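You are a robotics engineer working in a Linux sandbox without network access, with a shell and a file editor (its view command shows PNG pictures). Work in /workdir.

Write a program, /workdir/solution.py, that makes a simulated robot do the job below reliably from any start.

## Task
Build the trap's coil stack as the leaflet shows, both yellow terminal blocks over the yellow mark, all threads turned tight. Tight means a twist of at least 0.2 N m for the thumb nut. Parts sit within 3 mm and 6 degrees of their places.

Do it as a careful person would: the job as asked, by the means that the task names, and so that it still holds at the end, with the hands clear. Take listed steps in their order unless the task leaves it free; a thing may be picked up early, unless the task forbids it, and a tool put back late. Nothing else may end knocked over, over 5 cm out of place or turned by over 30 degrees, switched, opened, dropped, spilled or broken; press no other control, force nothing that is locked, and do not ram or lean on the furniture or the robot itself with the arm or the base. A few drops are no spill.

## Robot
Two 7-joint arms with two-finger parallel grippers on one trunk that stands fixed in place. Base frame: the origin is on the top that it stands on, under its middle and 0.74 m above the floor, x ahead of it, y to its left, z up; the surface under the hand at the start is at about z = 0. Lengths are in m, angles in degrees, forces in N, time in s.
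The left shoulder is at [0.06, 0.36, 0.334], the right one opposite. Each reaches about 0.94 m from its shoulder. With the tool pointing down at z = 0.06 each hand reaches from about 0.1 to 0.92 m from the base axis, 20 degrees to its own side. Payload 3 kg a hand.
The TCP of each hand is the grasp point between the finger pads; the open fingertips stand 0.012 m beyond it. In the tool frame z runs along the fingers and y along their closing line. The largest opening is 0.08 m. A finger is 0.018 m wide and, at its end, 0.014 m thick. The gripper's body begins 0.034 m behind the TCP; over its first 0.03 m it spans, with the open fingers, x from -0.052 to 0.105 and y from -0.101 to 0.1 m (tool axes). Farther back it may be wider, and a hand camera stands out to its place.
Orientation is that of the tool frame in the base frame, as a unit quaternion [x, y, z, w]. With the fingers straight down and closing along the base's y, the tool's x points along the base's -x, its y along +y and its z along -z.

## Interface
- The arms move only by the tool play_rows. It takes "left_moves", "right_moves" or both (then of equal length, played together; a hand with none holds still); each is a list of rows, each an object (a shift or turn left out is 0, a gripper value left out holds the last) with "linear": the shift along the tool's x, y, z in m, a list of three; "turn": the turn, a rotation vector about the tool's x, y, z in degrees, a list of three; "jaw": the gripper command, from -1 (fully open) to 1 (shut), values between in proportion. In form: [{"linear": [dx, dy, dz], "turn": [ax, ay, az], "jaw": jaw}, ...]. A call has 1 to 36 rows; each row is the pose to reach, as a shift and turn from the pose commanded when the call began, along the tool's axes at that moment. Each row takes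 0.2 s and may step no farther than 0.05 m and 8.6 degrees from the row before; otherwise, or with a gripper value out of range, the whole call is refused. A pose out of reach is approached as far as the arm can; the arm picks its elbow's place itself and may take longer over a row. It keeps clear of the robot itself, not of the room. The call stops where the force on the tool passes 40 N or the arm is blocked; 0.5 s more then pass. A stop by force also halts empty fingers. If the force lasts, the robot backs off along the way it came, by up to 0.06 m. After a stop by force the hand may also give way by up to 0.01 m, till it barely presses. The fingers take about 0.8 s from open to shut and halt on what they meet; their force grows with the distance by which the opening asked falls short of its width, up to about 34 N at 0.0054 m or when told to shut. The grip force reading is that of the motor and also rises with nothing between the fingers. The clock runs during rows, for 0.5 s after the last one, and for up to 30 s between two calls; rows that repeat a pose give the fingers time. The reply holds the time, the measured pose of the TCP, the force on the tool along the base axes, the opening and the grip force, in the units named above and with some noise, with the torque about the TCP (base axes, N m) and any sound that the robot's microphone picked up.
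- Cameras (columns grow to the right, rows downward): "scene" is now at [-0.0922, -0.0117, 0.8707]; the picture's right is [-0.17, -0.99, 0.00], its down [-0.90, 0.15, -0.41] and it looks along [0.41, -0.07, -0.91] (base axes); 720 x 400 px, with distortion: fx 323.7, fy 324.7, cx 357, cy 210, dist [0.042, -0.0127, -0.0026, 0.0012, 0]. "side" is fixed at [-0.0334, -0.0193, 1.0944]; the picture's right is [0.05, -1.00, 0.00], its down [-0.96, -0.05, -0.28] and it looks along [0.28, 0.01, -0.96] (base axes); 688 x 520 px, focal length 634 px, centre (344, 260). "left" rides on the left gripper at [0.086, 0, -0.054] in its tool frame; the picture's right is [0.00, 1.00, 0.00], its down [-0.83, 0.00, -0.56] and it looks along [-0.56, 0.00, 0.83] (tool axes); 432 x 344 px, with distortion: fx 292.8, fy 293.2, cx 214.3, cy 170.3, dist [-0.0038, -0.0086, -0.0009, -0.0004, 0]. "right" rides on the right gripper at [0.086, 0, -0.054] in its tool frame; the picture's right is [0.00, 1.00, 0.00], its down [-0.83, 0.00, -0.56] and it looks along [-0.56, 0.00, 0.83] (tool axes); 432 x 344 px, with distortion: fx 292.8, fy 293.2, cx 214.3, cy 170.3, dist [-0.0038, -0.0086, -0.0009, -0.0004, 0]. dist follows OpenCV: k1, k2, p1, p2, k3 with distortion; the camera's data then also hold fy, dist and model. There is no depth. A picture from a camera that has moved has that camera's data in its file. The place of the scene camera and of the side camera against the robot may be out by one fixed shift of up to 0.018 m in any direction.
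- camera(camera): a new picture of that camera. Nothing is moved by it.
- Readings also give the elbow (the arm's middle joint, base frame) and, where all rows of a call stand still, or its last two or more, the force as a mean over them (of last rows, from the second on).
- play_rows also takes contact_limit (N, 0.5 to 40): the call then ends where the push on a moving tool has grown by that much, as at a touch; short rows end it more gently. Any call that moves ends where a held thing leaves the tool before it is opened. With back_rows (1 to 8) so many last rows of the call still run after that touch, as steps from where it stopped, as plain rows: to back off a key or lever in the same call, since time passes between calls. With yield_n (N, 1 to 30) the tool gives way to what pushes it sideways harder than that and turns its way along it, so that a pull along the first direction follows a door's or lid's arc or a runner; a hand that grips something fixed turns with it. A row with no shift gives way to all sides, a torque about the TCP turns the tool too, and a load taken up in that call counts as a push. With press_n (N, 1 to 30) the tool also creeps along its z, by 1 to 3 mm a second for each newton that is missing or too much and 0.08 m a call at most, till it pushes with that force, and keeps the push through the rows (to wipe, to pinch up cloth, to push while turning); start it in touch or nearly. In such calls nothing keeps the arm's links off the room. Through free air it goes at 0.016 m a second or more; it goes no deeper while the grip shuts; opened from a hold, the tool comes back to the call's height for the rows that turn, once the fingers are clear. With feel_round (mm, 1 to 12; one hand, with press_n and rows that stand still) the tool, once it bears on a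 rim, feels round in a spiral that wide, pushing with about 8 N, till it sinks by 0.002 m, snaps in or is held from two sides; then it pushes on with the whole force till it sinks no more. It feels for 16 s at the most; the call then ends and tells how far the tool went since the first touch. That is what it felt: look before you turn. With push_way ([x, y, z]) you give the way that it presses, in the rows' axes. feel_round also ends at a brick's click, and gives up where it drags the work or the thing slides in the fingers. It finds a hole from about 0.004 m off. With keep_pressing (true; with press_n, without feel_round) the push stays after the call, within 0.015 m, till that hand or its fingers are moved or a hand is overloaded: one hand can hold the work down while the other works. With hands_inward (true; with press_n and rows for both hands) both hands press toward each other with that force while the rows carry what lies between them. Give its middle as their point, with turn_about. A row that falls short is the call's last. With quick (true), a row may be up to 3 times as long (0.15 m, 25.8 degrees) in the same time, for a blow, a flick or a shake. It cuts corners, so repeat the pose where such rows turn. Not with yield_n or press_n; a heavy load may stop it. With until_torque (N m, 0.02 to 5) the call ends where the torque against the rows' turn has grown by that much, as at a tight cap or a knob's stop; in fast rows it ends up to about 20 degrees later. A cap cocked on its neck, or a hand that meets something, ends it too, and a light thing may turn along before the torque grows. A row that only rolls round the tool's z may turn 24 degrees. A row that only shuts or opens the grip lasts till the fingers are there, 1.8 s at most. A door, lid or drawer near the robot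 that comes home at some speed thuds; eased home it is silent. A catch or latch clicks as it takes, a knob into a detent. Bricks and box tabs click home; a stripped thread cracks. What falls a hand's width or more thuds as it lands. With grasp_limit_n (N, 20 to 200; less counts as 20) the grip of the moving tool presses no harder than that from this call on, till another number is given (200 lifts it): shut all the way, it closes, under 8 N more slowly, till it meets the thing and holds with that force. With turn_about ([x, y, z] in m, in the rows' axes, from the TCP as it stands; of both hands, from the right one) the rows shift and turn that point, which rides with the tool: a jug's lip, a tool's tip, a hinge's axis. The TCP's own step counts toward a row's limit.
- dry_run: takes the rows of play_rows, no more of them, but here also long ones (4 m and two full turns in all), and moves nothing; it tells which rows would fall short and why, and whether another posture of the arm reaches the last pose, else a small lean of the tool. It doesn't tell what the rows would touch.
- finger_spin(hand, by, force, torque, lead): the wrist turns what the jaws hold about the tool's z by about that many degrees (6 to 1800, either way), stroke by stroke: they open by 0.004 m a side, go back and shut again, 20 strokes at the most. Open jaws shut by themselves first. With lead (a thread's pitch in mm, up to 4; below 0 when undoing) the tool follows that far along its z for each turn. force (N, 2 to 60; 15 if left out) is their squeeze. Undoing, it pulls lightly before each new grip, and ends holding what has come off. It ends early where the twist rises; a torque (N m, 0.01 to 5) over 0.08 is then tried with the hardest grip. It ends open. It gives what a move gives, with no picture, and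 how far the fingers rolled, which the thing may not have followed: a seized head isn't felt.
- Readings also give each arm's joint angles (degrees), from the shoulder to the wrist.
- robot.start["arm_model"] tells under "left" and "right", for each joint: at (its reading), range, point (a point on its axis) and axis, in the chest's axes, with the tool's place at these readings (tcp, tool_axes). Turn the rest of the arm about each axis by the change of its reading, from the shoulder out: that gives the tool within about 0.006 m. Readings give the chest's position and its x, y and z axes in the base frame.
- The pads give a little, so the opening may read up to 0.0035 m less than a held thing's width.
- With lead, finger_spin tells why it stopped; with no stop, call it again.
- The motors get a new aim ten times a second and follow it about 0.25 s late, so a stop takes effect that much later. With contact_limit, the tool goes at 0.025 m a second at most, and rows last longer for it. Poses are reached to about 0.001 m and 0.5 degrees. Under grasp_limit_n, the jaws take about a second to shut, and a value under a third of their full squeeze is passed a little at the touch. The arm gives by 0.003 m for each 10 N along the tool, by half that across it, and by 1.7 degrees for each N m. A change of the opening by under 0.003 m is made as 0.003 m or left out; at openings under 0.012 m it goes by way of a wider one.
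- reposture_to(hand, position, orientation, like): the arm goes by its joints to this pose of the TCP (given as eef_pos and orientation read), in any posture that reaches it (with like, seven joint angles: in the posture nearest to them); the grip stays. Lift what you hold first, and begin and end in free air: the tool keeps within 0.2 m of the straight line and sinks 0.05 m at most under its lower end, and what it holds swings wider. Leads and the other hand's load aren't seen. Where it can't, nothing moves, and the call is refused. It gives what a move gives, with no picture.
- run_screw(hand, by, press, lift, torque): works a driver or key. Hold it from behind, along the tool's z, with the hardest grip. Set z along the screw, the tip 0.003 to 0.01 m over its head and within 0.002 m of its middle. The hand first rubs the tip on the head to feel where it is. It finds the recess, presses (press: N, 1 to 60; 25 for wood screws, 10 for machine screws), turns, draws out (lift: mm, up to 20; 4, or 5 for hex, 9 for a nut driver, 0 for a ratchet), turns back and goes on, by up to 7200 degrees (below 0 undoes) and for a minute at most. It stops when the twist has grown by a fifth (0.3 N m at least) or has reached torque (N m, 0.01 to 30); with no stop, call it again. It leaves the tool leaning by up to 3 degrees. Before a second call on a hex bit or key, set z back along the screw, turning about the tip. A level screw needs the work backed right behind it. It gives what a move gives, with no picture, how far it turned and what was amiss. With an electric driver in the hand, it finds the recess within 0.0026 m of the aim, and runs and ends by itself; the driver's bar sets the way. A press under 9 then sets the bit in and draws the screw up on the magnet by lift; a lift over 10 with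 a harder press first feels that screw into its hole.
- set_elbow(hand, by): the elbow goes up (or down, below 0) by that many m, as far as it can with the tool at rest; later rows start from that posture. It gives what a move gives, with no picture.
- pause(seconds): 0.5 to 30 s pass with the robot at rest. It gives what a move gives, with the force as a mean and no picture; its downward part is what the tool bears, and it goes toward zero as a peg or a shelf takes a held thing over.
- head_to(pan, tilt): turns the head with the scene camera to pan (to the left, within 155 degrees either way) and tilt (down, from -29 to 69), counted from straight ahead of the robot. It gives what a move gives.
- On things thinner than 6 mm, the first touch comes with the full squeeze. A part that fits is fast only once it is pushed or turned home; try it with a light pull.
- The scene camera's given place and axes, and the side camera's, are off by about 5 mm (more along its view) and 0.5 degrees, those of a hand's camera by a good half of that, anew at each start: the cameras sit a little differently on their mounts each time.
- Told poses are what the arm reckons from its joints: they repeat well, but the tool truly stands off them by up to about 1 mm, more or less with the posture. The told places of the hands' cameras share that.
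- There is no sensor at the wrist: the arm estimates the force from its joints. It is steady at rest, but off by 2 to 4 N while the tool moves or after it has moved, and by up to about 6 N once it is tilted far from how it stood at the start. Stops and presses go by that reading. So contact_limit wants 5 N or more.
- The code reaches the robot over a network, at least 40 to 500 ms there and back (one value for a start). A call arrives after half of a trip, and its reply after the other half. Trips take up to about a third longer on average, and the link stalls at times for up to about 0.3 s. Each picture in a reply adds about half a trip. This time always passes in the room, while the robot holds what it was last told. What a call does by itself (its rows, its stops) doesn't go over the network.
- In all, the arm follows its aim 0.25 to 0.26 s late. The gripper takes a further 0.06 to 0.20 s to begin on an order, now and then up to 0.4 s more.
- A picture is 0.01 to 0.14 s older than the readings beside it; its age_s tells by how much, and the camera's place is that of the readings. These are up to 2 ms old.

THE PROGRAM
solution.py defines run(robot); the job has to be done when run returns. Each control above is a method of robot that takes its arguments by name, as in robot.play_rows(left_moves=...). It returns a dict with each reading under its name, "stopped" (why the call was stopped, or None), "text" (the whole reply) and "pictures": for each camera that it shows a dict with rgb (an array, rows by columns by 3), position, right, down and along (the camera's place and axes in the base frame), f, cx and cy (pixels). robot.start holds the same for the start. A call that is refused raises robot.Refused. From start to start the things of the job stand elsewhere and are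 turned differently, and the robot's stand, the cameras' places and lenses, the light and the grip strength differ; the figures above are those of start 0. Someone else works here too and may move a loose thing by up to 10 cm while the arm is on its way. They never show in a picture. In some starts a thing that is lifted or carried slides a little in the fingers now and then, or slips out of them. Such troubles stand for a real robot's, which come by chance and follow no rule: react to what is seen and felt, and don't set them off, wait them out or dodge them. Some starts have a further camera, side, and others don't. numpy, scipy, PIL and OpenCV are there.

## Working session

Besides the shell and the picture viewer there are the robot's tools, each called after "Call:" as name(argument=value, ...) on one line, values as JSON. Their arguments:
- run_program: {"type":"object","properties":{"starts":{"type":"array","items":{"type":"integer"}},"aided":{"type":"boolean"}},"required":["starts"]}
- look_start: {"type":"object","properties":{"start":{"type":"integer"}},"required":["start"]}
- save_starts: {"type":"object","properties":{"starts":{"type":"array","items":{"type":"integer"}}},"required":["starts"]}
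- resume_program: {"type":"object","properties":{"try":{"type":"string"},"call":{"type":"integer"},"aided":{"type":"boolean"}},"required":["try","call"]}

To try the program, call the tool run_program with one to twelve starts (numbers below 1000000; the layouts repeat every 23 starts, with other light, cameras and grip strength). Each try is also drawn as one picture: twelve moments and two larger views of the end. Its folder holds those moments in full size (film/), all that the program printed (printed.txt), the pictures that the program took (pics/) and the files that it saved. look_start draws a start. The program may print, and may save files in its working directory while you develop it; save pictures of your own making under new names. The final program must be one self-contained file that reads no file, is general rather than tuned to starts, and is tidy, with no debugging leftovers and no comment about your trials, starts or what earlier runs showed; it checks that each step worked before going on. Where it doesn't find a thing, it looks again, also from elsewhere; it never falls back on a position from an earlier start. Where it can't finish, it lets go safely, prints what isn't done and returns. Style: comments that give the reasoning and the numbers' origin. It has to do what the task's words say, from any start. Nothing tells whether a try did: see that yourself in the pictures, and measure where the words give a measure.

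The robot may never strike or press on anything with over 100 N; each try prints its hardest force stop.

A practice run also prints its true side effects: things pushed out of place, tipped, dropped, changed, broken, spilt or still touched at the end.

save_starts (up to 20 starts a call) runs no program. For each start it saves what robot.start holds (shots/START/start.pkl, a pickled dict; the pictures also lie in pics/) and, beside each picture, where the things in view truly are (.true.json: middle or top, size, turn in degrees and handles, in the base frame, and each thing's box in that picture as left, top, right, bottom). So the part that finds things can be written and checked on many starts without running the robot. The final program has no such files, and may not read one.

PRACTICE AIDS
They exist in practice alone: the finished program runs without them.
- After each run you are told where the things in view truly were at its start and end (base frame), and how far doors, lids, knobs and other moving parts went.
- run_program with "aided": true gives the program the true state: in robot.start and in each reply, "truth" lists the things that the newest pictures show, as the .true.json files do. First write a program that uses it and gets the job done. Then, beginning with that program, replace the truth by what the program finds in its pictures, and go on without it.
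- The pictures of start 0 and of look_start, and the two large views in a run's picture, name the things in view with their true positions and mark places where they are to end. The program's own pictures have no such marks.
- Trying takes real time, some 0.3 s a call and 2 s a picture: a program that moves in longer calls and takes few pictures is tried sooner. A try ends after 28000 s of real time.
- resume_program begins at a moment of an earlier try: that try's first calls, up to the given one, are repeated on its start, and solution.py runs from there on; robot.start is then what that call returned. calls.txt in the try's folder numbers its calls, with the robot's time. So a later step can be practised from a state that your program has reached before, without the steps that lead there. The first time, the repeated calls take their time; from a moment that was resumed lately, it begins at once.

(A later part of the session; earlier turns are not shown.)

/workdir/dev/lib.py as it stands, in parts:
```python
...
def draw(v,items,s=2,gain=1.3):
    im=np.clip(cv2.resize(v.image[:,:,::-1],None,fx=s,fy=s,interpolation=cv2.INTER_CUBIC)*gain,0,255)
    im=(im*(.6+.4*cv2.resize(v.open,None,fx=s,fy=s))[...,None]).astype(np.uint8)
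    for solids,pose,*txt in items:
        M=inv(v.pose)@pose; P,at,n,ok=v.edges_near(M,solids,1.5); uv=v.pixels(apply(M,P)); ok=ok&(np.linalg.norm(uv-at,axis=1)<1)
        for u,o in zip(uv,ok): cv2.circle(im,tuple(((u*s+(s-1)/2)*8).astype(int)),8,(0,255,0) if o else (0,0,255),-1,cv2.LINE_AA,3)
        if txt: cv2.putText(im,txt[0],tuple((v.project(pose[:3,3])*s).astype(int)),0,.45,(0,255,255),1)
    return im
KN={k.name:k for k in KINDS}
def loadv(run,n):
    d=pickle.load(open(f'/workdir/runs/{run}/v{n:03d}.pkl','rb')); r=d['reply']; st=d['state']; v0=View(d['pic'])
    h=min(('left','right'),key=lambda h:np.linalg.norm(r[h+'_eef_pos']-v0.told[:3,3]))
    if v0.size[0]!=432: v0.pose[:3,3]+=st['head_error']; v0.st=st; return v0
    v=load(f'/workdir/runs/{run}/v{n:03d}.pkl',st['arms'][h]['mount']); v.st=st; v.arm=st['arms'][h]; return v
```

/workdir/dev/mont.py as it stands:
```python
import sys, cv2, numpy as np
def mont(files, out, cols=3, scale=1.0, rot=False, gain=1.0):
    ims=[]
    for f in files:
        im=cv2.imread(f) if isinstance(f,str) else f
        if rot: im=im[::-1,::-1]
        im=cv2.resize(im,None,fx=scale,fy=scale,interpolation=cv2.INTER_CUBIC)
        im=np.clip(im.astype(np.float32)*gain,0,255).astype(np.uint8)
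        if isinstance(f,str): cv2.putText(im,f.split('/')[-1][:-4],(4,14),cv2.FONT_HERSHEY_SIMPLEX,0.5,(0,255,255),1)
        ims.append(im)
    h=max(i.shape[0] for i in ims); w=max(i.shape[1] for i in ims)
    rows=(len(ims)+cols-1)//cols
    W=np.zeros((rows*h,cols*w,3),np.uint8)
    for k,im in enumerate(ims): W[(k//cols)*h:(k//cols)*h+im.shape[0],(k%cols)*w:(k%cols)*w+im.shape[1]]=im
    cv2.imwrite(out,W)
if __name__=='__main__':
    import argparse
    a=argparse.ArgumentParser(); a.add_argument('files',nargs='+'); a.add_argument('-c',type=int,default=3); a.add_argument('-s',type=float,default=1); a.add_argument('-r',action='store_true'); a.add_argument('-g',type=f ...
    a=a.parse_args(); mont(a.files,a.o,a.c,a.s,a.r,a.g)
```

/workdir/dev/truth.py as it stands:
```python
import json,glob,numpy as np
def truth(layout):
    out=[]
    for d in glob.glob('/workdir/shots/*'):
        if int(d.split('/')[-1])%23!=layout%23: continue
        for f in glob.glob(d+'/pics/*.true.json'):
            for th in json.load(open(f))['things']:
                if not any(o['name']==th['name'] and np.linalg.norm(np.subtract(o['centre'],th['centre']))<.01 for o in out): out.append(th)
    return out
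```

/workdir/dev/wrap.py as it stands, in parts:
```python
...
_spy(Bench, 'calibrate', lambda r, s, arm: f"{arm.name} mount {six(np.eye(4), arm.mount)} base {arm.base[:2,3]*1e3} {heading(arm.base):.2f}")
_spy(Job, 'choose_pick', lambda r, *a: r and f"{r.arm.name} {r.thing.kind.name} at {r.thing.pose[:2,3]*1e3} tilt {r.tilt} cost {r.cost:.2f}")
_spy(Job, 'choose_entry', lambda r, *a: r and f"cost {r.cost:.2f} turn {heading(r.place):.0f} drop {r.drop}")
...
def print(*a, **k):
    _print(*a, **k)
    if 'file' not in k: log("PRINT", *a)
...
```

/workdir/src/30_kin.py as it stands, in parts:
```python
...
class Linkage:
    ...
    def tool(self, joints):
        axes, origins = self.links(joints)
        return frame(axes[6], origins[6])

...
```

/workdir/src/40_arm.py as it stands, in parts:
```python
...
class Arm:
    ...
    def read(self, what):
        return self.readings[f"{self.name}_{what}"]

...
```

```bash
cd /workdir && sed -i 's/lambda r, \*a: r and f"{r.arm.name}/lambda r, *a, **k: r and f"{r.arm.name}/' dev/wrap.py && cut -c1-230 runs/012_start0/log.txt | sed -n '18,200p'
```

```text
[  40.2|    52] #16 camera right
[  40.2|    53]   calibrate (23.5s) right mount [ 0.7   0.29 -4.31  0.21  0.16 -0.04] base [350.03 -49.66] -90.26
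[  40.2|    60]   note (7.5s) cradle 395.5,139.2,93 m0.85; blue 458.7,-208.5,-102 m0.60; clamp 180.2,-157.9,106 m0.55; red 189.7,77.9,177 m0.53; sleeve 246.2,256.5,0 m0.64; cell 327.1,368.1,140 m0.63; sleeve 113.4,215.8,-0 m0.61; 
[  40.2|    61]   choose_entry (0.0s) cost 2.94 turn 0 drop 0.0
[  40.2|    61]   choose_entry (0.0s) cost 2.34 turn 0 drop 0.0
[  40.2|    61]   choose_pick (0.2s) right red coil at [189.7   77.94] tilt 0 cost 1.60
[  51.9|    69] #17 repost r  p=[189.2  77.5  88.2] F=[1.7, 0.5, 0.7] gap=79.9/0.0 dq=0.7 q=[ 50.  14.  22. 145. -14.  22.  -3.]  
[  51.9|    71] #18 camera right
[  51.9|    72]   note (1.2s) red 189.8,79.0,176 m0.47; sleeve 113.7,218.4,0 m0.52; sleeve 184.6,162.1,-0 m0.47; sleeve(L) 247.0,255.5,78 m0.27
[  54.6|    74] #19 play_r r  p=[190.3  79.   53.9] F=[1.4, 2.9, 1.0] gap=79.9/0.0   
[  57.0|    76] #20 play_r r {'contact_limit': 7} p=[189.6  79.2  18.8] F=[1.0, 0.3, 0.9] gap=79.9/0.0   
[  58.7|    79] #21 play_r r {'grasp_limit_n': 200} p=[189.5  79.   18.9] F=[1.6, -0.3, 1.6] gap=73.9/33.7   
[  60.2|    81] #22 play_r r  p=[189.7  78.3  88.3] F=[1.6, 1.3, -2.6] gap=73.9/34.2   
[  60.2|    81]   choose_entry (0.0s) cost 2.52 turn 0 drop 0.0
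[  60.2|    82]   route (0.0s) 3 postures
[  61.5|    84] #23 repost r  p=[190.1  78.1 168.6] F=[3.1, 0.7, -2.5] gap=73.9/33.8 dq=0.3 q=[ 46.   1.  27. 145.  -1.  34. -12.]  
[  65.3|    89] #24 repost r  p=[350.4 -49.7 146. ] F=[0.9, 1.4, -3.0] gap=73.9/34.2 dq=25.9 q=[   6.   -1.   41.  152.    1.   29. -133.]  
[  65.3|    91] #25 camera right
[  65.3|    91]   refine check_grip [ 0.32  0.43 -0.42 -0.04 -0.08  0.25] share 0.69
[  65.3|    91]   refine check_base [ 0.8  -0.01 -0.03  0.    0.   -0.01] share 0.98
[  67.0|    93] #26 play_r r  p=[350.  -50.2 131. ] F=[1.6, 0.9, -3.9] gap=73.9/33.8   
[  68.3|    95] #27 play_r r {'contact_limit': 7} p=[349.7 -50.3 119. ] F=[1.0, 0.4, -2.1] gap=73.9/33.7   
[  72.7|   101] #28 play_r r {'contact_limit': 12} p=[349.9 -49.8  32.6] F=[0.9, 0.7, -0.5] gap=73.9/34.2   
[  73.6|   104] #29 play_r r {'contact_limit': 12} p=[349.8 -50.1  32.6] F=[0.6, 0.6, 0.3] gap=73.9/34.0   
[  74.5|   105] #30 play_r r {'contact_limit': 12} p=[349.8 -50.1  32.6] F=[0.9, 1.7, 1.1] gap=73.9/34.1   
[  75.5|   107] #31 play_r r {'contact_limit': 12} p=[349.8 -50.1  32.5] F=[1.6, 1.3, -0.6] gap=73.9/33.9   
[  76.7|   109] #32 play_r r  p=[349.9 -49.5  31.3] F=[1.3, 0.3, 1.3] gap=79.9/0.1   
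[  78.5|   111] #33 play_r r  p=[349.  -50.  145.7] F=[1.0, -0.1, 1.0] gap=79.9/0.1   
[  78.5|   113] #34 camera right
[  78.5|   113]   refine check_base [ 0.75 -0.17  0.09 -0.    0.   -0.04] share 0.79
[  78.5|   113]   refine sits [-0.48  0.45 -0.16 -0.03 -0.    0.26] share 0.83
[  78.5|   113]   choose_entry (0.0s) cost 2.09 turn 180 drop 0.0
[  78.5|   113]   choose_entry (0.0s) cost 2.09 turn 0 drop 0.0
[  78.5|   113]   choose_entry (0.0s) cost 1.99 turn 180 drop 0.0
[  78.5|   113]   choose_entry (0.0s) cost 1.99 turn 0 drop 0.0
[  78.5|   113]   choose_pick (0.1s) right cell cradle at [395.49 139.23] tilt 0 cost 0.78
[  80.5|   115] #35 play_r r  p=[349.1 -50.  145.6] F=[1.0, -0.1, 1.0] gap=45.9/0.1   
[  83.8|   118] #36 repost r  p=[395.1 139.2  88.6] F=[0.6, 0.5, 1.8] gap=45.9/0.1 dq=1.4 q=[ 56.  30.   0. 116.  -0.  34. -37.]  
[  83.8|   120] #37 camera right
[  83.8|   121]   note (1.1s) cradle 396.0,139.4,93 m0.59; sleeve 245.6,260.0,0 m0.48
[  86.4|   123] #38 play_r r  p=[395.8 139.6  53.2] F=[2.0, 0.5, 1.2] gap=45.9/0.1   
[  88.7|   125] #39 play_r r {'contact_limit': 7} p=[395.9 139.3  18.6] F=[0.7, 0.8, 1.0] gap=45.9/0.0   
[  90.1|   127] #40 play_r r {'grasp_limit_n': 200} p=[395.8 139.3  18.8] F=[0.9, 1.0, 1.0] gap=0.0/26.7   
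[  90.1|   127] PRINT Trying again: the jaws shut to 0 mm, which is not a cell cradle.
[  91.2|   128] #41 play_r r  p=[395.8 139.3  18.7] F=[0.8, 0.8, 0.9] gap=14.9/0.1   
[  92.6|   130] #42 play_r r  p=[395.9 139.3  84.8] F=[0.9, 2.0, 0.8] gap=14.9/0.0   
[  92.6|   130]   choose_entry (0.0s) cost 1.88 turn 180 drop 0.0
[  92.6|   130]   choose_entry (0.0s) cost 1.88 turn 0 drop 0.0
[  92.6|   130]   choose_entry (0.0s) cost 1.99 turn 180 drop 0.0
[  92.6|   130]   choose_entry (0.0s) cost 1.99 turn 0 drop 0.0
[  92.6|   130]   choose_pick (0.1s) right cell cradle at [395.97 139.43] tilt 0 cost 0.61
[  94.0|   131] #43 play_r r  p=[395.8 139.5  84.6] F=[0.9, 1.9, 0.6] gap=45.9/0.0   
[  95.2|   132] #44 repost r  p=[396.  139.3  88.4] F=[1.2, 1.2, 1.3] gap=45.9/0.0 dq=0.8 q=[ 45.  31.  11. 116.  -9.  35. -30.]  
[  95.2|   134] #45 camera right
[  95.2|   135]   note (1.0s) cradle 486.3,154.2,93 m0.71; sleeve 245.6,259.9,-0 m0.48
[  95.2|   135] PRINT Trying again: the cell cradle is not where it was.
[  95.2|   135]   choose_pick (0.0s) right cell cradle at [486.34 154.15] tilt 15 cost 2.83
[  98.7|   138] #46 repost r  p=[486.1 154.7  89.9] F=[1.1, 1.5, 1.2] gap=45.9/0.0 dq=0.6 q=[ 48.  45.   5.  87. -15.  61. -32.]  
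[  98.7|   139] #47 camera right
[  98.7|   140]   note (1.1s) cradle 485.9,154.7,93 m0.65; sleeve 451.0,249.0,-0 m0.66
[ 101.3|   142] #48 play_r r  p=[486.5 155.5  55.7] F=[1.7, -0.3, 0.9] gap=45.9/0.0   
[ 103.8|   145] #49 play_r r {'contact_limit': 7} p=[486.2 155.1  20.1] F=[0.4, 0.3, 1.3] gap=45.9/0.2   
[ 105.7|   147] #50 play_r r {'grasp_limit_n': 200} p=[486.2 155.1  20.2] F=[0.6, 0.0, 2.4] gap=30.7/34.4   
[ 107.0|   149] #51 play_r r  p=[485.6 155.7  90.6] F=[0.4, 1.2, -0.4] gap=30.7/34.1   
[ 107.0|   149]   choose_entry (0.0s) cost 1.98 turn 180 drop 0.0
[ 107.0|   149]   choose_entry (0.0s) cost 1.98 turn 0 drop 0.0
[ 107.0|   149]   choose_entry (0.0s) cost 1.99 turn 180 drop 0.0
[ 107.0|   149]   choose_entry (0.0s) cost 1.99 turn 0 drop 0.0
[ 107.0|   149] PRINT Traceback (most recent call last):
  File "solution.py", line 1489, in run
    try: _run(Proxy(robot))
         ~~~~^^^^^^^^^^^^^^
  File "solution.py", line 1427, in run
    job.do_step(kind, place)
    ~~~~~~~~~~~^^^^^^^^^^^^^
  File "solution.py", line 1412, in do_step
    if self.recover(kind, place) if troubled else self.attempt(kind, place):
                                                  ~~~~~~~~~~~~^^^^^^^^^^^^^
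  File "solution.py", line 1384, in attempt
    self.set_down(pick.arm, place)
    ~~~~~~~~~~~~~^^^^^^^^^^^^^^^^^
  File "solution.py", line 1349, in set_down
    if place is None or self.choose_pick([thing], place, tilts=[0]):
                        ~~~~~~~~~~~~~~~~^^^^^^^^^^^^^^^^^^^^^^^^^^^
  File "solution.py", line 1464, in g
    t = _tm.time(); r = f(*a, **k); s = show(r, *a, **k)
                                        ~~~~^^^^^^^^^^^^
TypeError: <lambda>() got an unexpected keyword argument 'tilts'

[ 107.0|   149] PRINT end t=107 real=149
```

```bash
cd /workdir && cut -c1-230 runs/012_start2/log.txt | tail -n 62
```

```text
[ 124.5|   183] #62 camera left
[ 124.5|   183]   refine check_grip [-1.56  0.37  0.88  0.02 -1.42  0.97] share 0.91
[ 124.5|   183]   refine check_base [0.15 0.78 1.03 0.   0.   0.02] share 0.93
[ 126.1|   185] #63 play_r l  p=[351.6 151.9  82.9] F=[-0.4, 2.1, -0.7] gap=21.7/19.3   
[ 127.7|   187] #64 play_r l {'contact_limit': 7} p=[351.2 152.6  74.7] F=[0.1, 2.4, -0.5] gap=21.7/19.4   stopped in row 3 (left hand): the force on the tool changed by as much as was asked; the commanded pose now li
[ 129.0|   190] #65 play_r l {'contact_limit': 7} p=[351.3 152.2  73.8] F=[0.6, 2.2, -0.5] gap=21.7/19.5   stopped in row 1 (left hand): the force on the tool changed by as much as was asked; the commanded pose now li
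[ 130.3|   193] #66 play_r l {'contact_limit': 7} p=[351.1 152.   71.8] F=[1.0, 2.0, -2.8] gap=21.7/19.7   stopped in row 2 (left hand): the force on the tool changed by as much as was asked; the commanded pose now li
[ 131.5|   195] #67 play_r l {'contact_limit': 7} p=[351.  151.9  70.7] F=[0.8, 2.3, -2.6] gap=21.7/19.4   stopped in row 2 (left hand): the force on the tool changed by as much as was asked; the commanded pose now li
[ 132.7|   197] #68 play_r l {'contact_limit': 7} p=[351.1 151.7  70.2] F=[-0.1, 1.3, -1.8] gap=21.7/19.2   stopped in row 1 (left hand): the force on the tool changed by as much as was asked; the commanded pose now li
[ 133.8|   199] #69 play_r l {'contact_limit': 7} p=[351.1 151.8  70.2] F=[-0.5, 1.8, 0.6] gap=21.7/19.6   stopped in row 1 (left hand): the force on the tool changed by as much as was asked; the commanded pose now li
[ 133.8|   199] PRINT The glass cell did not go on; aiming anew.
[ 135.2|   202] #70 play_r l  p=[350.9 151.7 154.5] F=[-0.4, 1.9, -1.6] gap=21.7/18.7   
[ 135.2|   203] #71 camera left
[ 135.2|   203]   refine check_grip [-0.49 -0.09 -1.14 -0.01  1.57  0.41] share 0.43
[ 135.2|   203]   refine check_base [0.09 0.47 0.76 0.   0.   0.08] share 0.93
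[ 137.0|   204] #72 play_r l  p=[350.5 153.   81.5] F=[0.7, 1.5, -0.9] gap=21.7/19.5   
[ 138.7|   208] #73 play_r l {'contact_limit': 7} p=[350.9 152.8  70.9] F=[0.0, 1.0, -0.6] gap=21.7/19.0   stopped in row 3 (left hand): the force on the tool changed by as much as was asked; the commanded pose now li
[ 139.9|   210] #74 play_r l {'contact_limit': 7} p=[350.9 152.7  70.4] F=[-0.3, 1.1, -1.4] gap=21.7/19.1   stopped in row 2 (left hand): the force on the tool changed by as much as was asked; the commanded pose now li
[ 141.1|   212] #75 play_r l {'contact_limit': 7} p=[351.  153.   70.6] F=[-0.4, 0.5, 0.5] gap=21.7/19.2   stopped in row 2 (left hand): the force on the tool changed by as much as was asked; the commanded pose now li
[ 142.2|   215] #76 play_r l {'contact_limit': 7} p=[351.  153.   70.5] F=[-0.6, 2.0, 2.0] gap=21.7/19.1   stopped in row 2 (left hand): the force on the tool changed by as much as was asked; the commanded pose now li
[ 143.4|   217] #77 play_r l {'contact_limit': 7} p=[350.9 153.   70.5] F=[0.6, 1.5, 1.4] gap=21.7/19.0   stopped in row 2 (left hand): the force on the tool changed by as much as was asked; the commanded pose now li
[ 143.4|   217] PRINT The glass cell did not go on; aiming anew.
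[ 144.8|   219] #78 play_r l  p=[350.6 153.4 153. ] F=[-0.2, 2.3, -2.4] gap=21.7/19.2   
[ 144.8|   220] #79 camera left
[ 144.8|   220]   refine check_grip [ 0.62 -0.16 -1.84  0.09  2.65 -0.13] share 0.59
[ 144.8|   220]   refine check_base [0.1  0.52 0.94 0.   0.   0.06] share 0.93
[ 146.5|   222] #80 play_r l  p=[351.  152.1  80.3] F=[-0.5, 2.6, -1.2] gap=21.7/18.8   
[ 148.0|   224] #81 play_r l {'contact_limit': 7} p=[350.6 152.2  71.1] F=[-0.1, 1.4, -1.8] gap=21.7/19.7   stopped in row 3 (left hand): the force on the tool changed by as much as was asked; the commanded pose now li
[ 149.2|   226] #82 play_r l {'contact_limit': 7} p=[350.6 152.2  70.9] F=[0.4, 1.3, -1.4] gap=21.7/19.2   stopped in row 2 (left hand): the force on the tool changed by as much as was asked; the commanded pose now li
[ 150.3|   228] #83 play_r l {'contact_limit': 7} p=[350.7 152.1  70.2] F=[-0.4, 2.4, -1.1] gap=21.7/19.7   stopped in row 2 (left hand): the force on the tool changed by as much as was asked; the commanded pose now li
[ 151.5|   230] #84 play_r l {'contact_limit': 7} p=[350.8 152.   70.1] F=[-1.4, 2.3, -0.6] gap=21.7/19.3   stopped in row 2 (left hand): the force on the tool changed by as much as was asked; the commanded pose now li
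[ 152.6|   232] #85 play_r l {'contact_limit': 7} p=[350.8 152.1  70. ] F=[-0.6, 2.0, -0.5] gap=21.7/19.1   stopped in row 2 (left hand): the force on the tool changed by as much as was asked; the commanded pose now li
[ 152.6|   232] PRINT The glass cell did not go on; aiming anew.
[ 154.2|   235] #86 play_r l  p=[350.6 152.4 151.6] F=[2.4, 2.1, -2.5] gap=21.7/19.4   
[ 154.2|   235] PRINT Trying again: the glass cell does not go on.
[ 155.1|   236] #87 play_r l  p=[350.7 152.7 157.5] F=[1.4, 2.3, -2.0] gap=21.7/19.5   
[ 155.1|   236]   choose_entry (0.0s) cost 2.53 turn 180 drop 0.0
[ 155.1|   236]   choose_entry (0.0s) cost 2.53 turn 0 drop 0.0
[ 155.1|   236]   choose_entry (0.0s) cost 3.04 turn 0 drop 0.0
[ 155.1|   236]   choose_entry (0.0s) cost 3.04 turn 180 drop 0.0
[ 155.1|   236] PRINT Traceback (most recent call last):
  File "solution.py", line 1489, in run
    try: _run(Proxy(robot))
         ~~~~^^^^^^^^^^^^^^
  File "solution.py", line 1427, in run
    job.do_step(kind, place)
    ~~~~~~~~~~~^^^^^^^^^^^^^
  File "solution.py", line 1412, in do_step
    if self.recover(kind, place) if troubled else self.attempt(kind, place):
       ~~~~~~~~~~~~^^^^^^^^^^^^^
  File "solution.py", line 1400, in recover
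    self.set_down(arm, place)
    ~~~~~~~~~~~~~^^^^^^^^^^^^
  File "solution.py", line 1349, in set_down
    if place is None or self.choose_pick([thing], place, tilts=[0]):
                        ~~~~~~~~~~~~~~~~^^^^^^^^^^^^^^^^^^^^^^^^^^^
  File "solution.py", line 1464, in g
    t = _tm.time(); r = f(*a, **k); s = show(r, *a, **k)
                                        ~~~~^^^^^^^^^^^^
TypeError: <lambda>() got an unexpected keyword argument 'tilts'

[ 155.1|   236] PRINT end t=155 real=236
```

```bash
cd /workdir && cut -c1-200 runs/012_start2/log.txt | grep -n -A32 "choose_pick.*glass" | head -60; echo; cut -c1-200 runs/012_start4/log.txt | grep -A30 "choose_pick.*glass"
```

```text
80:[ 109.2|   165]   choose_pick (0.1s) left glass cell at [461.74 548.65] tilt 0 cost 1.33
81-[ 110.7|   166] #53 play_r l  p=[350.3 150.3 144.7] F=[0.0, 2.4, -1.0] gap=36.9/0.1   
82-[ 113.6|   168] #54 repost l  p=[461.4 549.6  94.3] F=[0.6, 1.0, -0.2] gap=36.9/0.1 dq=1.2 q=[ -2.  12. -21. 148.  11.  22.  -2.]  
83-[ 113.6|   169] #55 camera left
84-[ 113.6|   169]   note (0.6s) cell 466.5,556.8,30 m0.58
85-[ 115.5|   171] #56 play_r l  p=[465.8 556.7  59.1] F=[0.1, 0.0, -0.7] gap=36.9/0.0   
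86-[ 117.8|   173] #57 play_r l {'contact_limit': 7} p=[466.3 556.7  24.1] F=[1.6, 1.1, 0.7] gap=36.9/0.1   
87-[ 119.3|   174] #58 play_r l {'grasp_limit_n': 20} p=[466.2 556.7  24.1] F=[1.6, 0.9, 0.7] gap=21.7/19.1   
88-[ 120.6|   176] #59 play_r l  p=[466.5 557.   94.2] F=[0.2, 1.8, -2.2] gap=21.7/19.5   
89-[ 120.6|   176]   choose_entry (0.0s) cost 3.08 turn 0 drop 0.0
90-[ 120.6|   176]   route (0.0s) 3 postures
91-[ 121.9|   178] #60 repost l  p=[466.7 556.8 173.9] F=[0.2, 1.7, -1.3] gap=21.7/18.7 dq=0.2 q=[ -3.  -1. -23. 146.  -0.  34.   4.]  
92-[ 124.5|   182] #61 repost l  p=[350.1 151.  152.2] F=[0.9, 1.9, -0.3] gap=21.7/19.1 dq=1.7 q=[ 13. -13.  25. 163.  11.  28. -62.]  
93-[ 124.5|   183] #62 camera left
94-[ 124.5|   183]   refine check_grip [-1.56  0.37  0.88  0.02 -1.42  0.97] share 0.91
95-[ 124.5|   183]   refine check_base [0.15 0.78 1.03 0.   0.   0.02] share 0.93
96-[ 126.1|   185] #63 play_r l  p=[351.6 151.9  82.9] F=[-0.4, 2.1, -0.7] gap=21.7/19.3   
97-[ 127.7|   187] #64 play_r l {'contact_limit': 7} p=[351.2 152.6  74.7] F=[0.1, 2.4, -0.5] gap=21.7/19.4   stopped in row 3 (left hand): the force on the tool changed by as much as was asked; the comm
98-[ 129.0|   190] #65 play_r l {'contact_limit': 7} p=[351.3 152.2  73.8] F=[0.6, 2.2, -0.5] gap=21.7/19.5   stopped in row 1 (left hand): the force on the tool changed by as much as was asked; the comm
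99-[ 130.3|   193] #66 play_r l {'contact_limit': 7} p=[351.1 152.   71.8] F=[1.0, 2.0, -2.8] gap=21.7/19.7   stopped in row 2 (left hand): the force on the tool changed by as much as was asked; the comm
100-[ 131.5|   195] #67 play_r l {'contact_limit': 7} p=[351.  151.9  70.7] F=[0.8, 2.3, -2.6] gap=21.7/19.4   stopped in row 2 (left hand): the force on the tool changed by as much as was asked; the comm
101-[ 132.7|   197] #68 play_r l {'contact_limit': 7} p=[351.1 151.7  70.2] F=[-0.1, 1.3, -1.8] gap=21.7/19.2   stopped in row 1 (left hand): the force on the tool changed by as much as was asked; the com
102-[ 133.8|   199] #69 play_r l {'contact_limit': 7} p=[351.1 151.8  70.2] F=[-0.5, 1.8, 0.6] gap=21.7/19.6   stopped in row 1 (left hand): the force on the tool changed by as much as was asked; the comm
103-[ 133.8|   199] PRINT The glass cell did not go on; aiming anew.
104-[ 135.2|   202] #70 play_r l  p=[350.9 151.7 154.5] F=[-0.4, 1.9, -1.6] gap=21.7/18.7   
105-[ 135.2|   203] #71 camera left
106-[ 135.2|   203]   refine check_grip [-0.49 -0.09 -1.14 -0.01  1.57  0.41] share 0.43
107-[ 135.2|   203]   refine check_base [0.09 0.47 0.76 0.   0.   0.08] share 0.93
108-[ 137.0|   204] #72 play_r l  p=[350.5 153.   81.5] F=[0.7, 1.5, -0.9] gap=21.7/19.5   
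109-[ 138.7|   208] #73 play_r l {'contact_limit': 7} p=[350.9 152.8  70.9] F=[0.0, 1.0, -0.6] gap=21.7/19.0   stopped in row 3 (left hand): the force on the tool changed by as much as was asked; the comm
110-[ 139.9|   210] #74 play_r l {'contact_limit': 7} p=[350.9 152.7  70.4] F=[-0.3, 1.1, -1.4] gap=21.7/19.1   stopped in row 2 (left hand): the force on the tool changed by as much as was asked; the com
111-[ 141.1|   212] #75 play_r l {'contact_limit': 7} p=[351.  153.   70.6] F=[-0.4, 0.5, 0.5] gap=21.7/19.2   stopped in row 2 (left hand): the force on the tool changed by as much as was asked; the comm
112-[ 142.2|   215] #76 play_r l {'contact_limit': 7} p=[351.  153.   70.5] F=[-0.6, 2.0, 2.0] gap=21.7/19.1   stopped in row 2 (left hand): the force on the tool changed by as much as was asked; the comm

[  98.2|   146]   choose_pick (0.0s) left glass cell at [551.13 277.15] tilt 0 cost 0.76
[  99.6|   147] #54 play_r l  p=[350.1 -48.5 147. ] F=[-0.1, -1.3, -0.7] gap=36.7/0.0   
[  99.6|   147]   route (0.0s) 3 postures
[ 100.7|   148] #55 repost l  p=[350.7 -48.1 226.9] F=[-1.6, -0.3, 0.3] gap=36.7/0.0 dq=0.6 q=[ 50.   0.   5. 135.   0.  45. -35.]  
[ 103.1|   150] #56 repost l  p=[551.6 277.5  94.1] F=[-0.6, -0.5, 0.2] gap=36.7/0.1 dq=0.4 q=[ 23.  17. -12. 138.   8.  26.  27.]  
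[ 103.1|   151] #57 camera left
[ 103.1|   152]   note (0.5s) cell 556.8,280.5,21 m0.59
[ 104.7|   153] #58 play_r l  p=[557.4 280.3  59.8] F=[-2.6, -1.0, -0.2] gap=36.7/0.1   
[ 106.9|   156] #59 play_r l {'contact_limit': 7} p=[556.5 280.6  24.7] F=[-0.5, 0.4, 1.1] gap=36.7/0.0   
[ 108.5|   157] #60 play_r l {'grasp_limit_n': 20} p=[556.5 280.6  24.6] F=[-0.3, 0.3, 1.1] gap=21.6/17.3   
[ 109.7|   159] #61 play_r l  p=[556.4 280.7  93.9] F=[0.2, 0.1, -2.2] gap=21.6/17.7   
[ 109.7|   160]   choose_entry (0.0s) cost 2.46 turn 0 drop 0.0
[ 109.7|   160]   route (0.0s) 3 postures
[ 110.8|   161] #62 repost l  p=[556.5 280.  174.3] F=[-0.1, -0.8, -2.1] gap=21.6/17.9 dq=0.2 q=[ 24.   7. -14. 137.   3.  37.  28.]  
[ 113.1|   165] #63 repost l  p=[348.7 -48.9 153. ] F=[0.8, -0.8, -1.0] gap=21.6/17.5 dq=0.4 q=[ 26.  10.  28. 137.  -9.  34. -30.]  
[ 113.1|   166] #64 camera left
[ 113.1|   166]   refine check_grip [-0.97  0.59  0.6  -0.13  1.28  0.66] share 0.95
[ 113.1|   166]   refine check_base [ 0.15  0.75 -0.41 -0.    0.    0.14] share 0.95
[ 114.5|   168] #65 play_r l  p=[349.7 -47.4  81.6] F=[-0.4, -1.4, -1.0] gap=21.6/18.4   
[ 115.7|   170] #66 play_r l {'contact_limit': 7} p=[349.7 -47.2  69.1] F=[-2.3, -0.7, 0.3] gap=21.6/18.0   
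[ 116.8|   172] #67 play_r l {'contact_limit': 7} p=[349.7 -47.3  65.5] F=[-2.5, -1.7, 0.8] gap=21.6/17.7   stopped in row 1 (left hand): the force on the tool changed by as much as was asked; the com
[ 117.8|   174] #68 play_r l  p=[349.7 -47.2  65.4] F=[-2.5, -1.5, 0.5] gap=36.5/0.1   
[ 119.2|   175] #69 play_r l  p=[349.2 -46.7 153.5] F=[-1.5, -0.1, -1.1] gap=36.5/0.1   
[ 119.2|   176] #70 camera left
[ 119.2|   176]   refine check_base [ 0.02  0.71 -0.69 -0.    0.    0.08] share 0.92
[ 119.2|   176]   refine sits [ 0.16 -0.43 -1.81  0.04  0.5  -0.15] share 0.89
[ 119.2|   177]   choose_entry (0.1s) cost 1.95 turn 105 drop 0.006
[ 119.2|   177]   choose_entry (0.1s) cost 2.25 turn 120 drop 0.006
[ 119.2|   177]   choose_pick (1.4s) left spacer sleeve at [414.82  85.18] tilt 0 cost 0.80
[ 121.8|   179] #71 play_r l  p=[349.2 -46.8 153.1] F=[-1.7, -0.1, -1.3] gap=31.7/0.0   
[ 123.7|   180] #72 repost l  p=[414.3  84.7 100.3] F=[-0.6, -0.7, 0.2] gap=31.7/0.1 dq=2.4 q=[ 16.  11.  20. 147. -10.  23. -45.]  
```

```bash
cd /workdir && cut -c1-200 runs/012_start8/log.txt | grep -A50 "choose_pick.*glass" | head -70; cat > /tmp/a.py <<'E'
exec(open('/workdir/dev/lib.py').read())
ims=[]
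for run,n in [('012_start2',62),('012_start2',71),('012_start2',79)]:
    v=loadv(run,n); k,p=v.arm['held']; ims.append(draw(v,[(KN[k].solids,v.tool@p)],s=2))
mont(ims,'/workdir/pics/m.png',2)
E
python /tmp/a.py
```

```text
[ 112.9|   159]   choose_pick (0.0s) right glass cell at [216.07 298.91] tilt 0 cost 2.87
[ 115.1|   161] #51 play_r r  p=[ 366.5 -359.8  642.3] F=[-0.4, -0.9, 0.3] gap=36.3/0.0   
[ 117.8|   163] #52 repost l  p=[516.3  99.3 427.9] F=[1.1, -1.0, 1.9] gap=45.9/0.0 dq=0.3 q=[ 27.  -7.   3. 112.  -2.  74. -36.]  
[ 120.6|   166] #53 repost l  p=[367.3 359.2 642.3] F=[1.0, -0.3, 2.5] gap=45.9/0.0 dq=1.0 q=[  0. -35.   0. 105.   0. 110. -45.]  
[ 123.0|   168] #54 repost r  p=[538.4 -35.7 360.4] F=[1.4, -0.4, 0.9] gap=36.3/0.0 dq=3.3 q=[ 16.  13.  29.  99. -29.  85. -45.]  
[ 125.5|   170] #55 repost r  p=[216.2 299.1  94.7] F=[2.2, -1.6, 0.4] gap=36.3/0.0 dq=2.2 q=[ 31.  61.  58.  93. -58.  61. -45.]  
[ 125.5|   172] #56 camera right
[ 125.5|   173]   note (1.3s) sleeve 289.5,300.0,0 m0.56
[ 125.5|   173] PRINT Trying again: the glass cell is not where it was.
[ 129.2|   175] #57 repost r  p=[262.2 272.5 214.4] F=[-0.6, 0.3, -1.8] gap=36.3/0.0 dq=1.1 q=[ 27.  41.  55.  97. -37.  62. -56.]  
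[ 129.2|   176] #58 camera right
[ 129.2|   178]   note (1.8s) cell 213.9,308.7,155 m0.66; sleeve 289.8,299.7,-0 m0.46; cell 57.5,277.4,169 m0.25
[ 129.2|   178]   choose_entry (0.0s) cost 3.14 turn 180 drop 0.0
[ 129.2|   178]   choose_pick (0.0s) right glass cell at [213.89 308.67] tilt 0 cost 2.14
[ 133.6|   181] #59 repost r  p=[213.4 308.7  93.9] F=[2.9, 1.4, 0.6] gap=36.3/0.1 dq=2.7 q=[ 29.  67.  65.  90. -65.  67. -46.]  
[ 133.6|   183] #60 camera right
[ 133.6|   184]   note (1.4s) sleeve 289.3,299.9,0 m0.47; cell 213.1,308.9,155 m0.26
[ 137.0|   186] #61 play_r r  p=[212.8 308.8  59.6] F=[0.3, 0.9, 1.8] gap=36.3/0.2   
[ 139.5|   188] #62 play_r r {'contact_limit': 7} p=[213.2 308.4  24.4] F=[-0.6, 1.7, 0.5] gap=36.3/0.1   
[ 141.4|   190] #63 play_r r {'grasp_limit_n': 20} p=[213.2 308.6  24.7] F=[0.1, 1.4, 0.2] gap=21.6/17.3   
[ 143.0|   192] #64 play_r r  p=[213.1 308.4  94.4] F=[-0.1, -0.6, -2.9] gap=21.6/17.9   
[ 143.0|   192]   choose_entry (0.0s) cost 3.16 turn 180 drop 0.0
[ 146.5|   196] #65 repost r  p=[ 349.8 -150.5  152.9] F=[1.1, 2.7, -0.6] gap=21.6/17.8 dq=0.3 q=[  7. -13.  33. 163.  15.  29. -65.]  
[ 146.5|   198] #66 camera right
[ 146.5|   198]   refine check_grip [-0.72  0.23 -0.83  0.09 -1.94  0.02] share 0.96
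[ 146.5|   198]   refine check_base [ 0.08  0.11  0.77  0.    0.   -0.18] share 0.88
[ 148.8|   200] #67 play_r r  p=[ 350.4 -150.6   81.6] F=[-0.7, -0.2, 0.5] gap=21.6/17.4   
[ 150.4|   202] #68 play_r r {'contact_limit': 7} p=[ 350.3 -151.    74.6] F=[-0.8, 1.1, -0.9] gap=21.6/16.7   stopped in row 3 (right hand): the force on the tool changed by as much as was asked; the
[ 151.9|   205] #69 play_r r {'contact_limit': 7} p=[ 350.4 -150.7   72.2] F=[-1.3, 1.2, -0.4] gap=21.6/17.8   stopped in row 2 (right hand): the force on the tool changed by as much as was asked; the
[ 153.4|   207] #70 play_r r {'contact_limit': 7} p=[ 350.7 -150.5   70.9] F=[-0.8, 0.4, -1.1] gap=21.6/18.1   stopped in row 2 (right hand): the force on the tool changed by as much as was asked; the
[ 154.8|   209] #71 play_r r {'contact_limit': 7} p=[ 350.7 -151.    70.8] F=[-0.9, 1.3, 0.4] gap=21.6/17.6   stopped in row 2 (right hand): the force on the tool changed by as much as was asked; the 
[ 156.2|   211] #72 play_r r {'contact_limit': 7} p=[ 350.9 -150.8   70.8] F=[-1.1, 0.3, 2.1] gap=21.6/17.3   stopped in row 2 (right hand): the force on the tool changed by as much as was asked; the 
[ 157.6|   213] #73 play_r r {'contact_limit': 7} p=[ 350.8 -150.8   70.8] F=[-0.1, 0.0, -0.6] gap=21.6/18.2   stopped in row 2 (right hand): the force on the tool changed by as much as was asked; the
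[ 157.6|   213] PRINT The glass cell did not go on; aiming anew.
[ 159.3|   216] #74 play_r r  p=[ 350.4 -150.8  152.3] F=[0.8, 0.0, -1.9] gap=21.6/17.5   
[ 159.3|   218] #75 camera right
[ 159.3|   218]   refine check_grip [-1.01  0.2  -0.97 -0.01  1.85  0.42] share 0.64
[ 159.3|   218]   refine check_base [-0.18  0.04  0.85  0.   -0.   -0.13] share 0.91
[ 159.3|   218] PRINT Trying again: the glass cell cannot go on as it is held.
[ 161.1|   219] #76 play_r r  p=[ 350.3 -150.9  157.7] F=[0.0, 0.2, -2.9] gap=21.6/17.6   
[ 161.1|   219]   choose_entry (0.0s) cost 2.99 turn 180 drop 0.0
[ 161.1|   219]   choose_entry (0.0s) cost 2.99 turn 0 drop 0.0
[ 161.1|   219]   choose_entry (0.0s) cost 2.59 turn 180 drop 0.0
[ 161.1|   219]   choose_entry (0.0s) cost 2.59 turn 0 drop 0.0
[ 161.1|   219] PRINT Traceback (most recent call last):
  File "solution.py", line 1489, in run
    try: _run(Proxy(robot))
         ~~~~^^^^^^^^^^^^^^
  File "solution.py", line 1427, in run
    job.do_step(kind, place)
    ~~~~~~~~~~~^^^^^^^^^^^^^
  File "solution.py", line 1412, in do_step
    if self.recover(kind, place) if troubled else self.attempt(kind, place):
       ~~~~~~~~~~~~^^^^^^^^^^^^^
  File "solution.py", line 1400, in recover
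    self.set_down(arm, place)
    ~~~~~~~~~~~~~^^^^^^^^^^^^
  File "solution.py", line 1349, in set_down
    if place is None or self.choose_pick([thing], place, tilts=[0]):
                        ~~~~~~~~~~~~~~~~^^^^^^^^^^^^^^^^^^^^^^^^^^^
  File "solution.py", line 1464, in g
    t = _tm.time(); r = f(*a, **k); s = show(r, *a, **k)
                                        ~~~~^^^^^^^^^^^^
TypeError: <lambda>() got an unexpected keyword argument 'tilts'
```

View /workdir/pics/m.png

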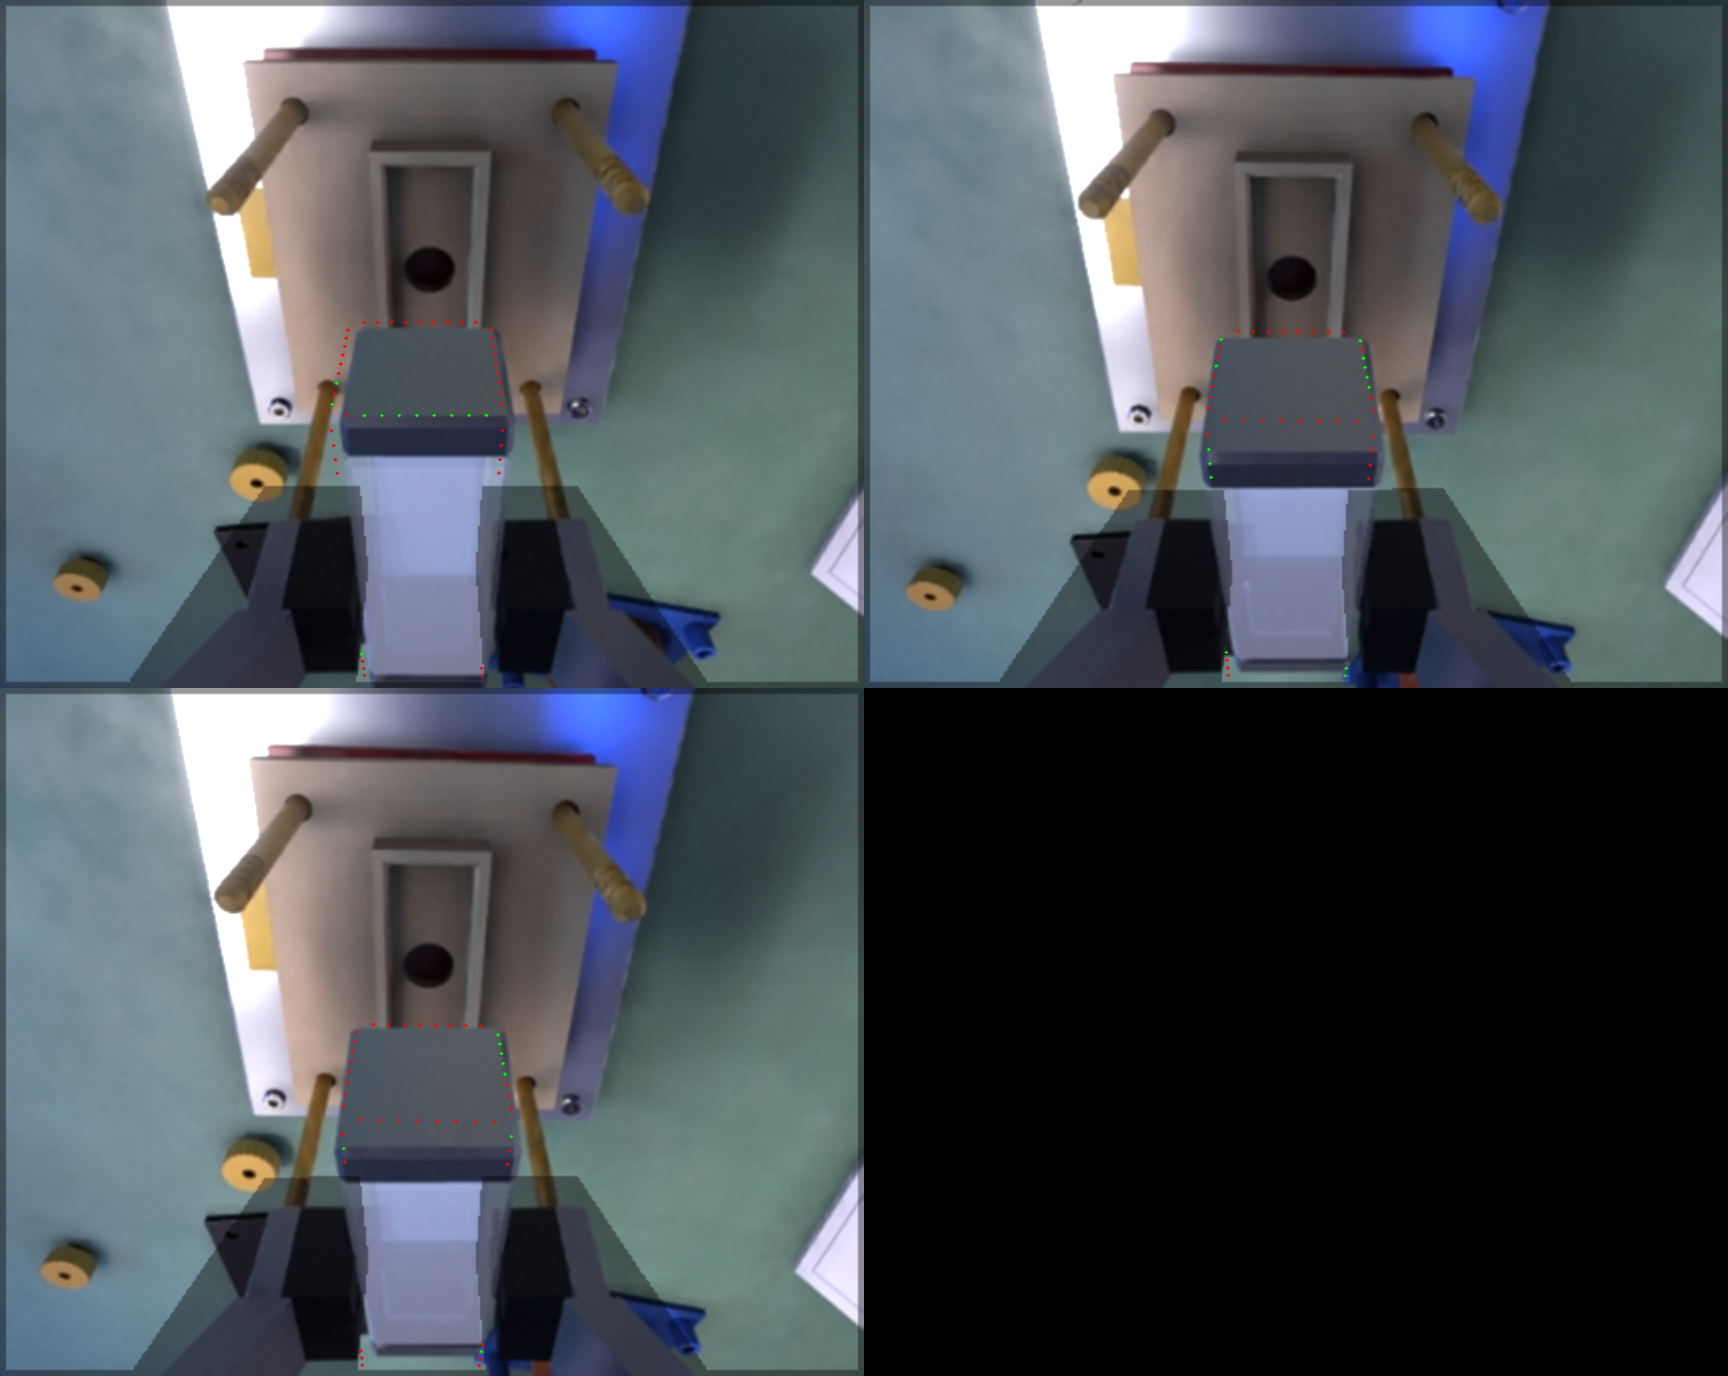

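```bash
cd /workdir && python - <<'E'
exec(open('/workdir/dev/lib.py').read())
for t in truth(0)[:6]: print(t)
ims=[]
for run,n in [('012_start2',55),('012_start4',57),('012_start8',60),('012_start4',70),('012_start4',64),('012_start8',66)]:
    v=loadv(run,n); im=draw(v,[],s=3)[200:900,300:1000]; ims.append(im)
mont(ims,'/workdir/pics/m.png',3,0.9)
E
```

```text
{'name': 'red coil', 'centre': [0.19, 0.079, 0.011], 'size': [0.118, 0.096, 0.022], 'yaw': 177.0, 'tilt': 0, 'foot_top_z': [0.0, 0.022], 'box': [232, 271, 307, 352]}
{'name': 'blue coil', 'centre': [0.46, -0.211, 0.011], 'size': [0.118, 0.096, 0.022], 'yaw': -102.0, 'tilt': 0, 'foot_top_z': [0.0, 0.022], 'box': [425, 170, 507, 244]}
{'name': 'cell cradle', 'centre': [0.396, 0.139, 0.008], 'size': [0.118, 0.096, 0.016], 'yaw': -87.0, 'tilt': 0, 'foot_top_z': [0.0, 0.016], 'box': [231, 161, 307, 224]}
{'name': 'glass cell', 'centre': [0.329, 0.37, 0.011], 'size': [0.07, 0.022, 0.022], 'yaw': 140.0, 'tilt': 0, 'foot_top_z': [0.0, 0.022], 'box': [112, 178, 155, 212]}
{'name': 'clamp plate', 'centre': [0.18, -0.159, 0.01], 'size': [0.118, 0.096, 0.019], 'yaw': -74.0, 'tilt': 0, 'foot_top_z': [0.0, 0.019], 'box': [366, 322, 438, 381]}
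{'name': 'spacer sleeve', 'centre': [0.113, 0.217, 0.014], 'size': [0.016, 0.016, 0.028], 'yaw': 60.0, 'tilt': 0, 'foot_top_z': [0.0, 0.028], 'box': [172, 327, 185, 339]}
```

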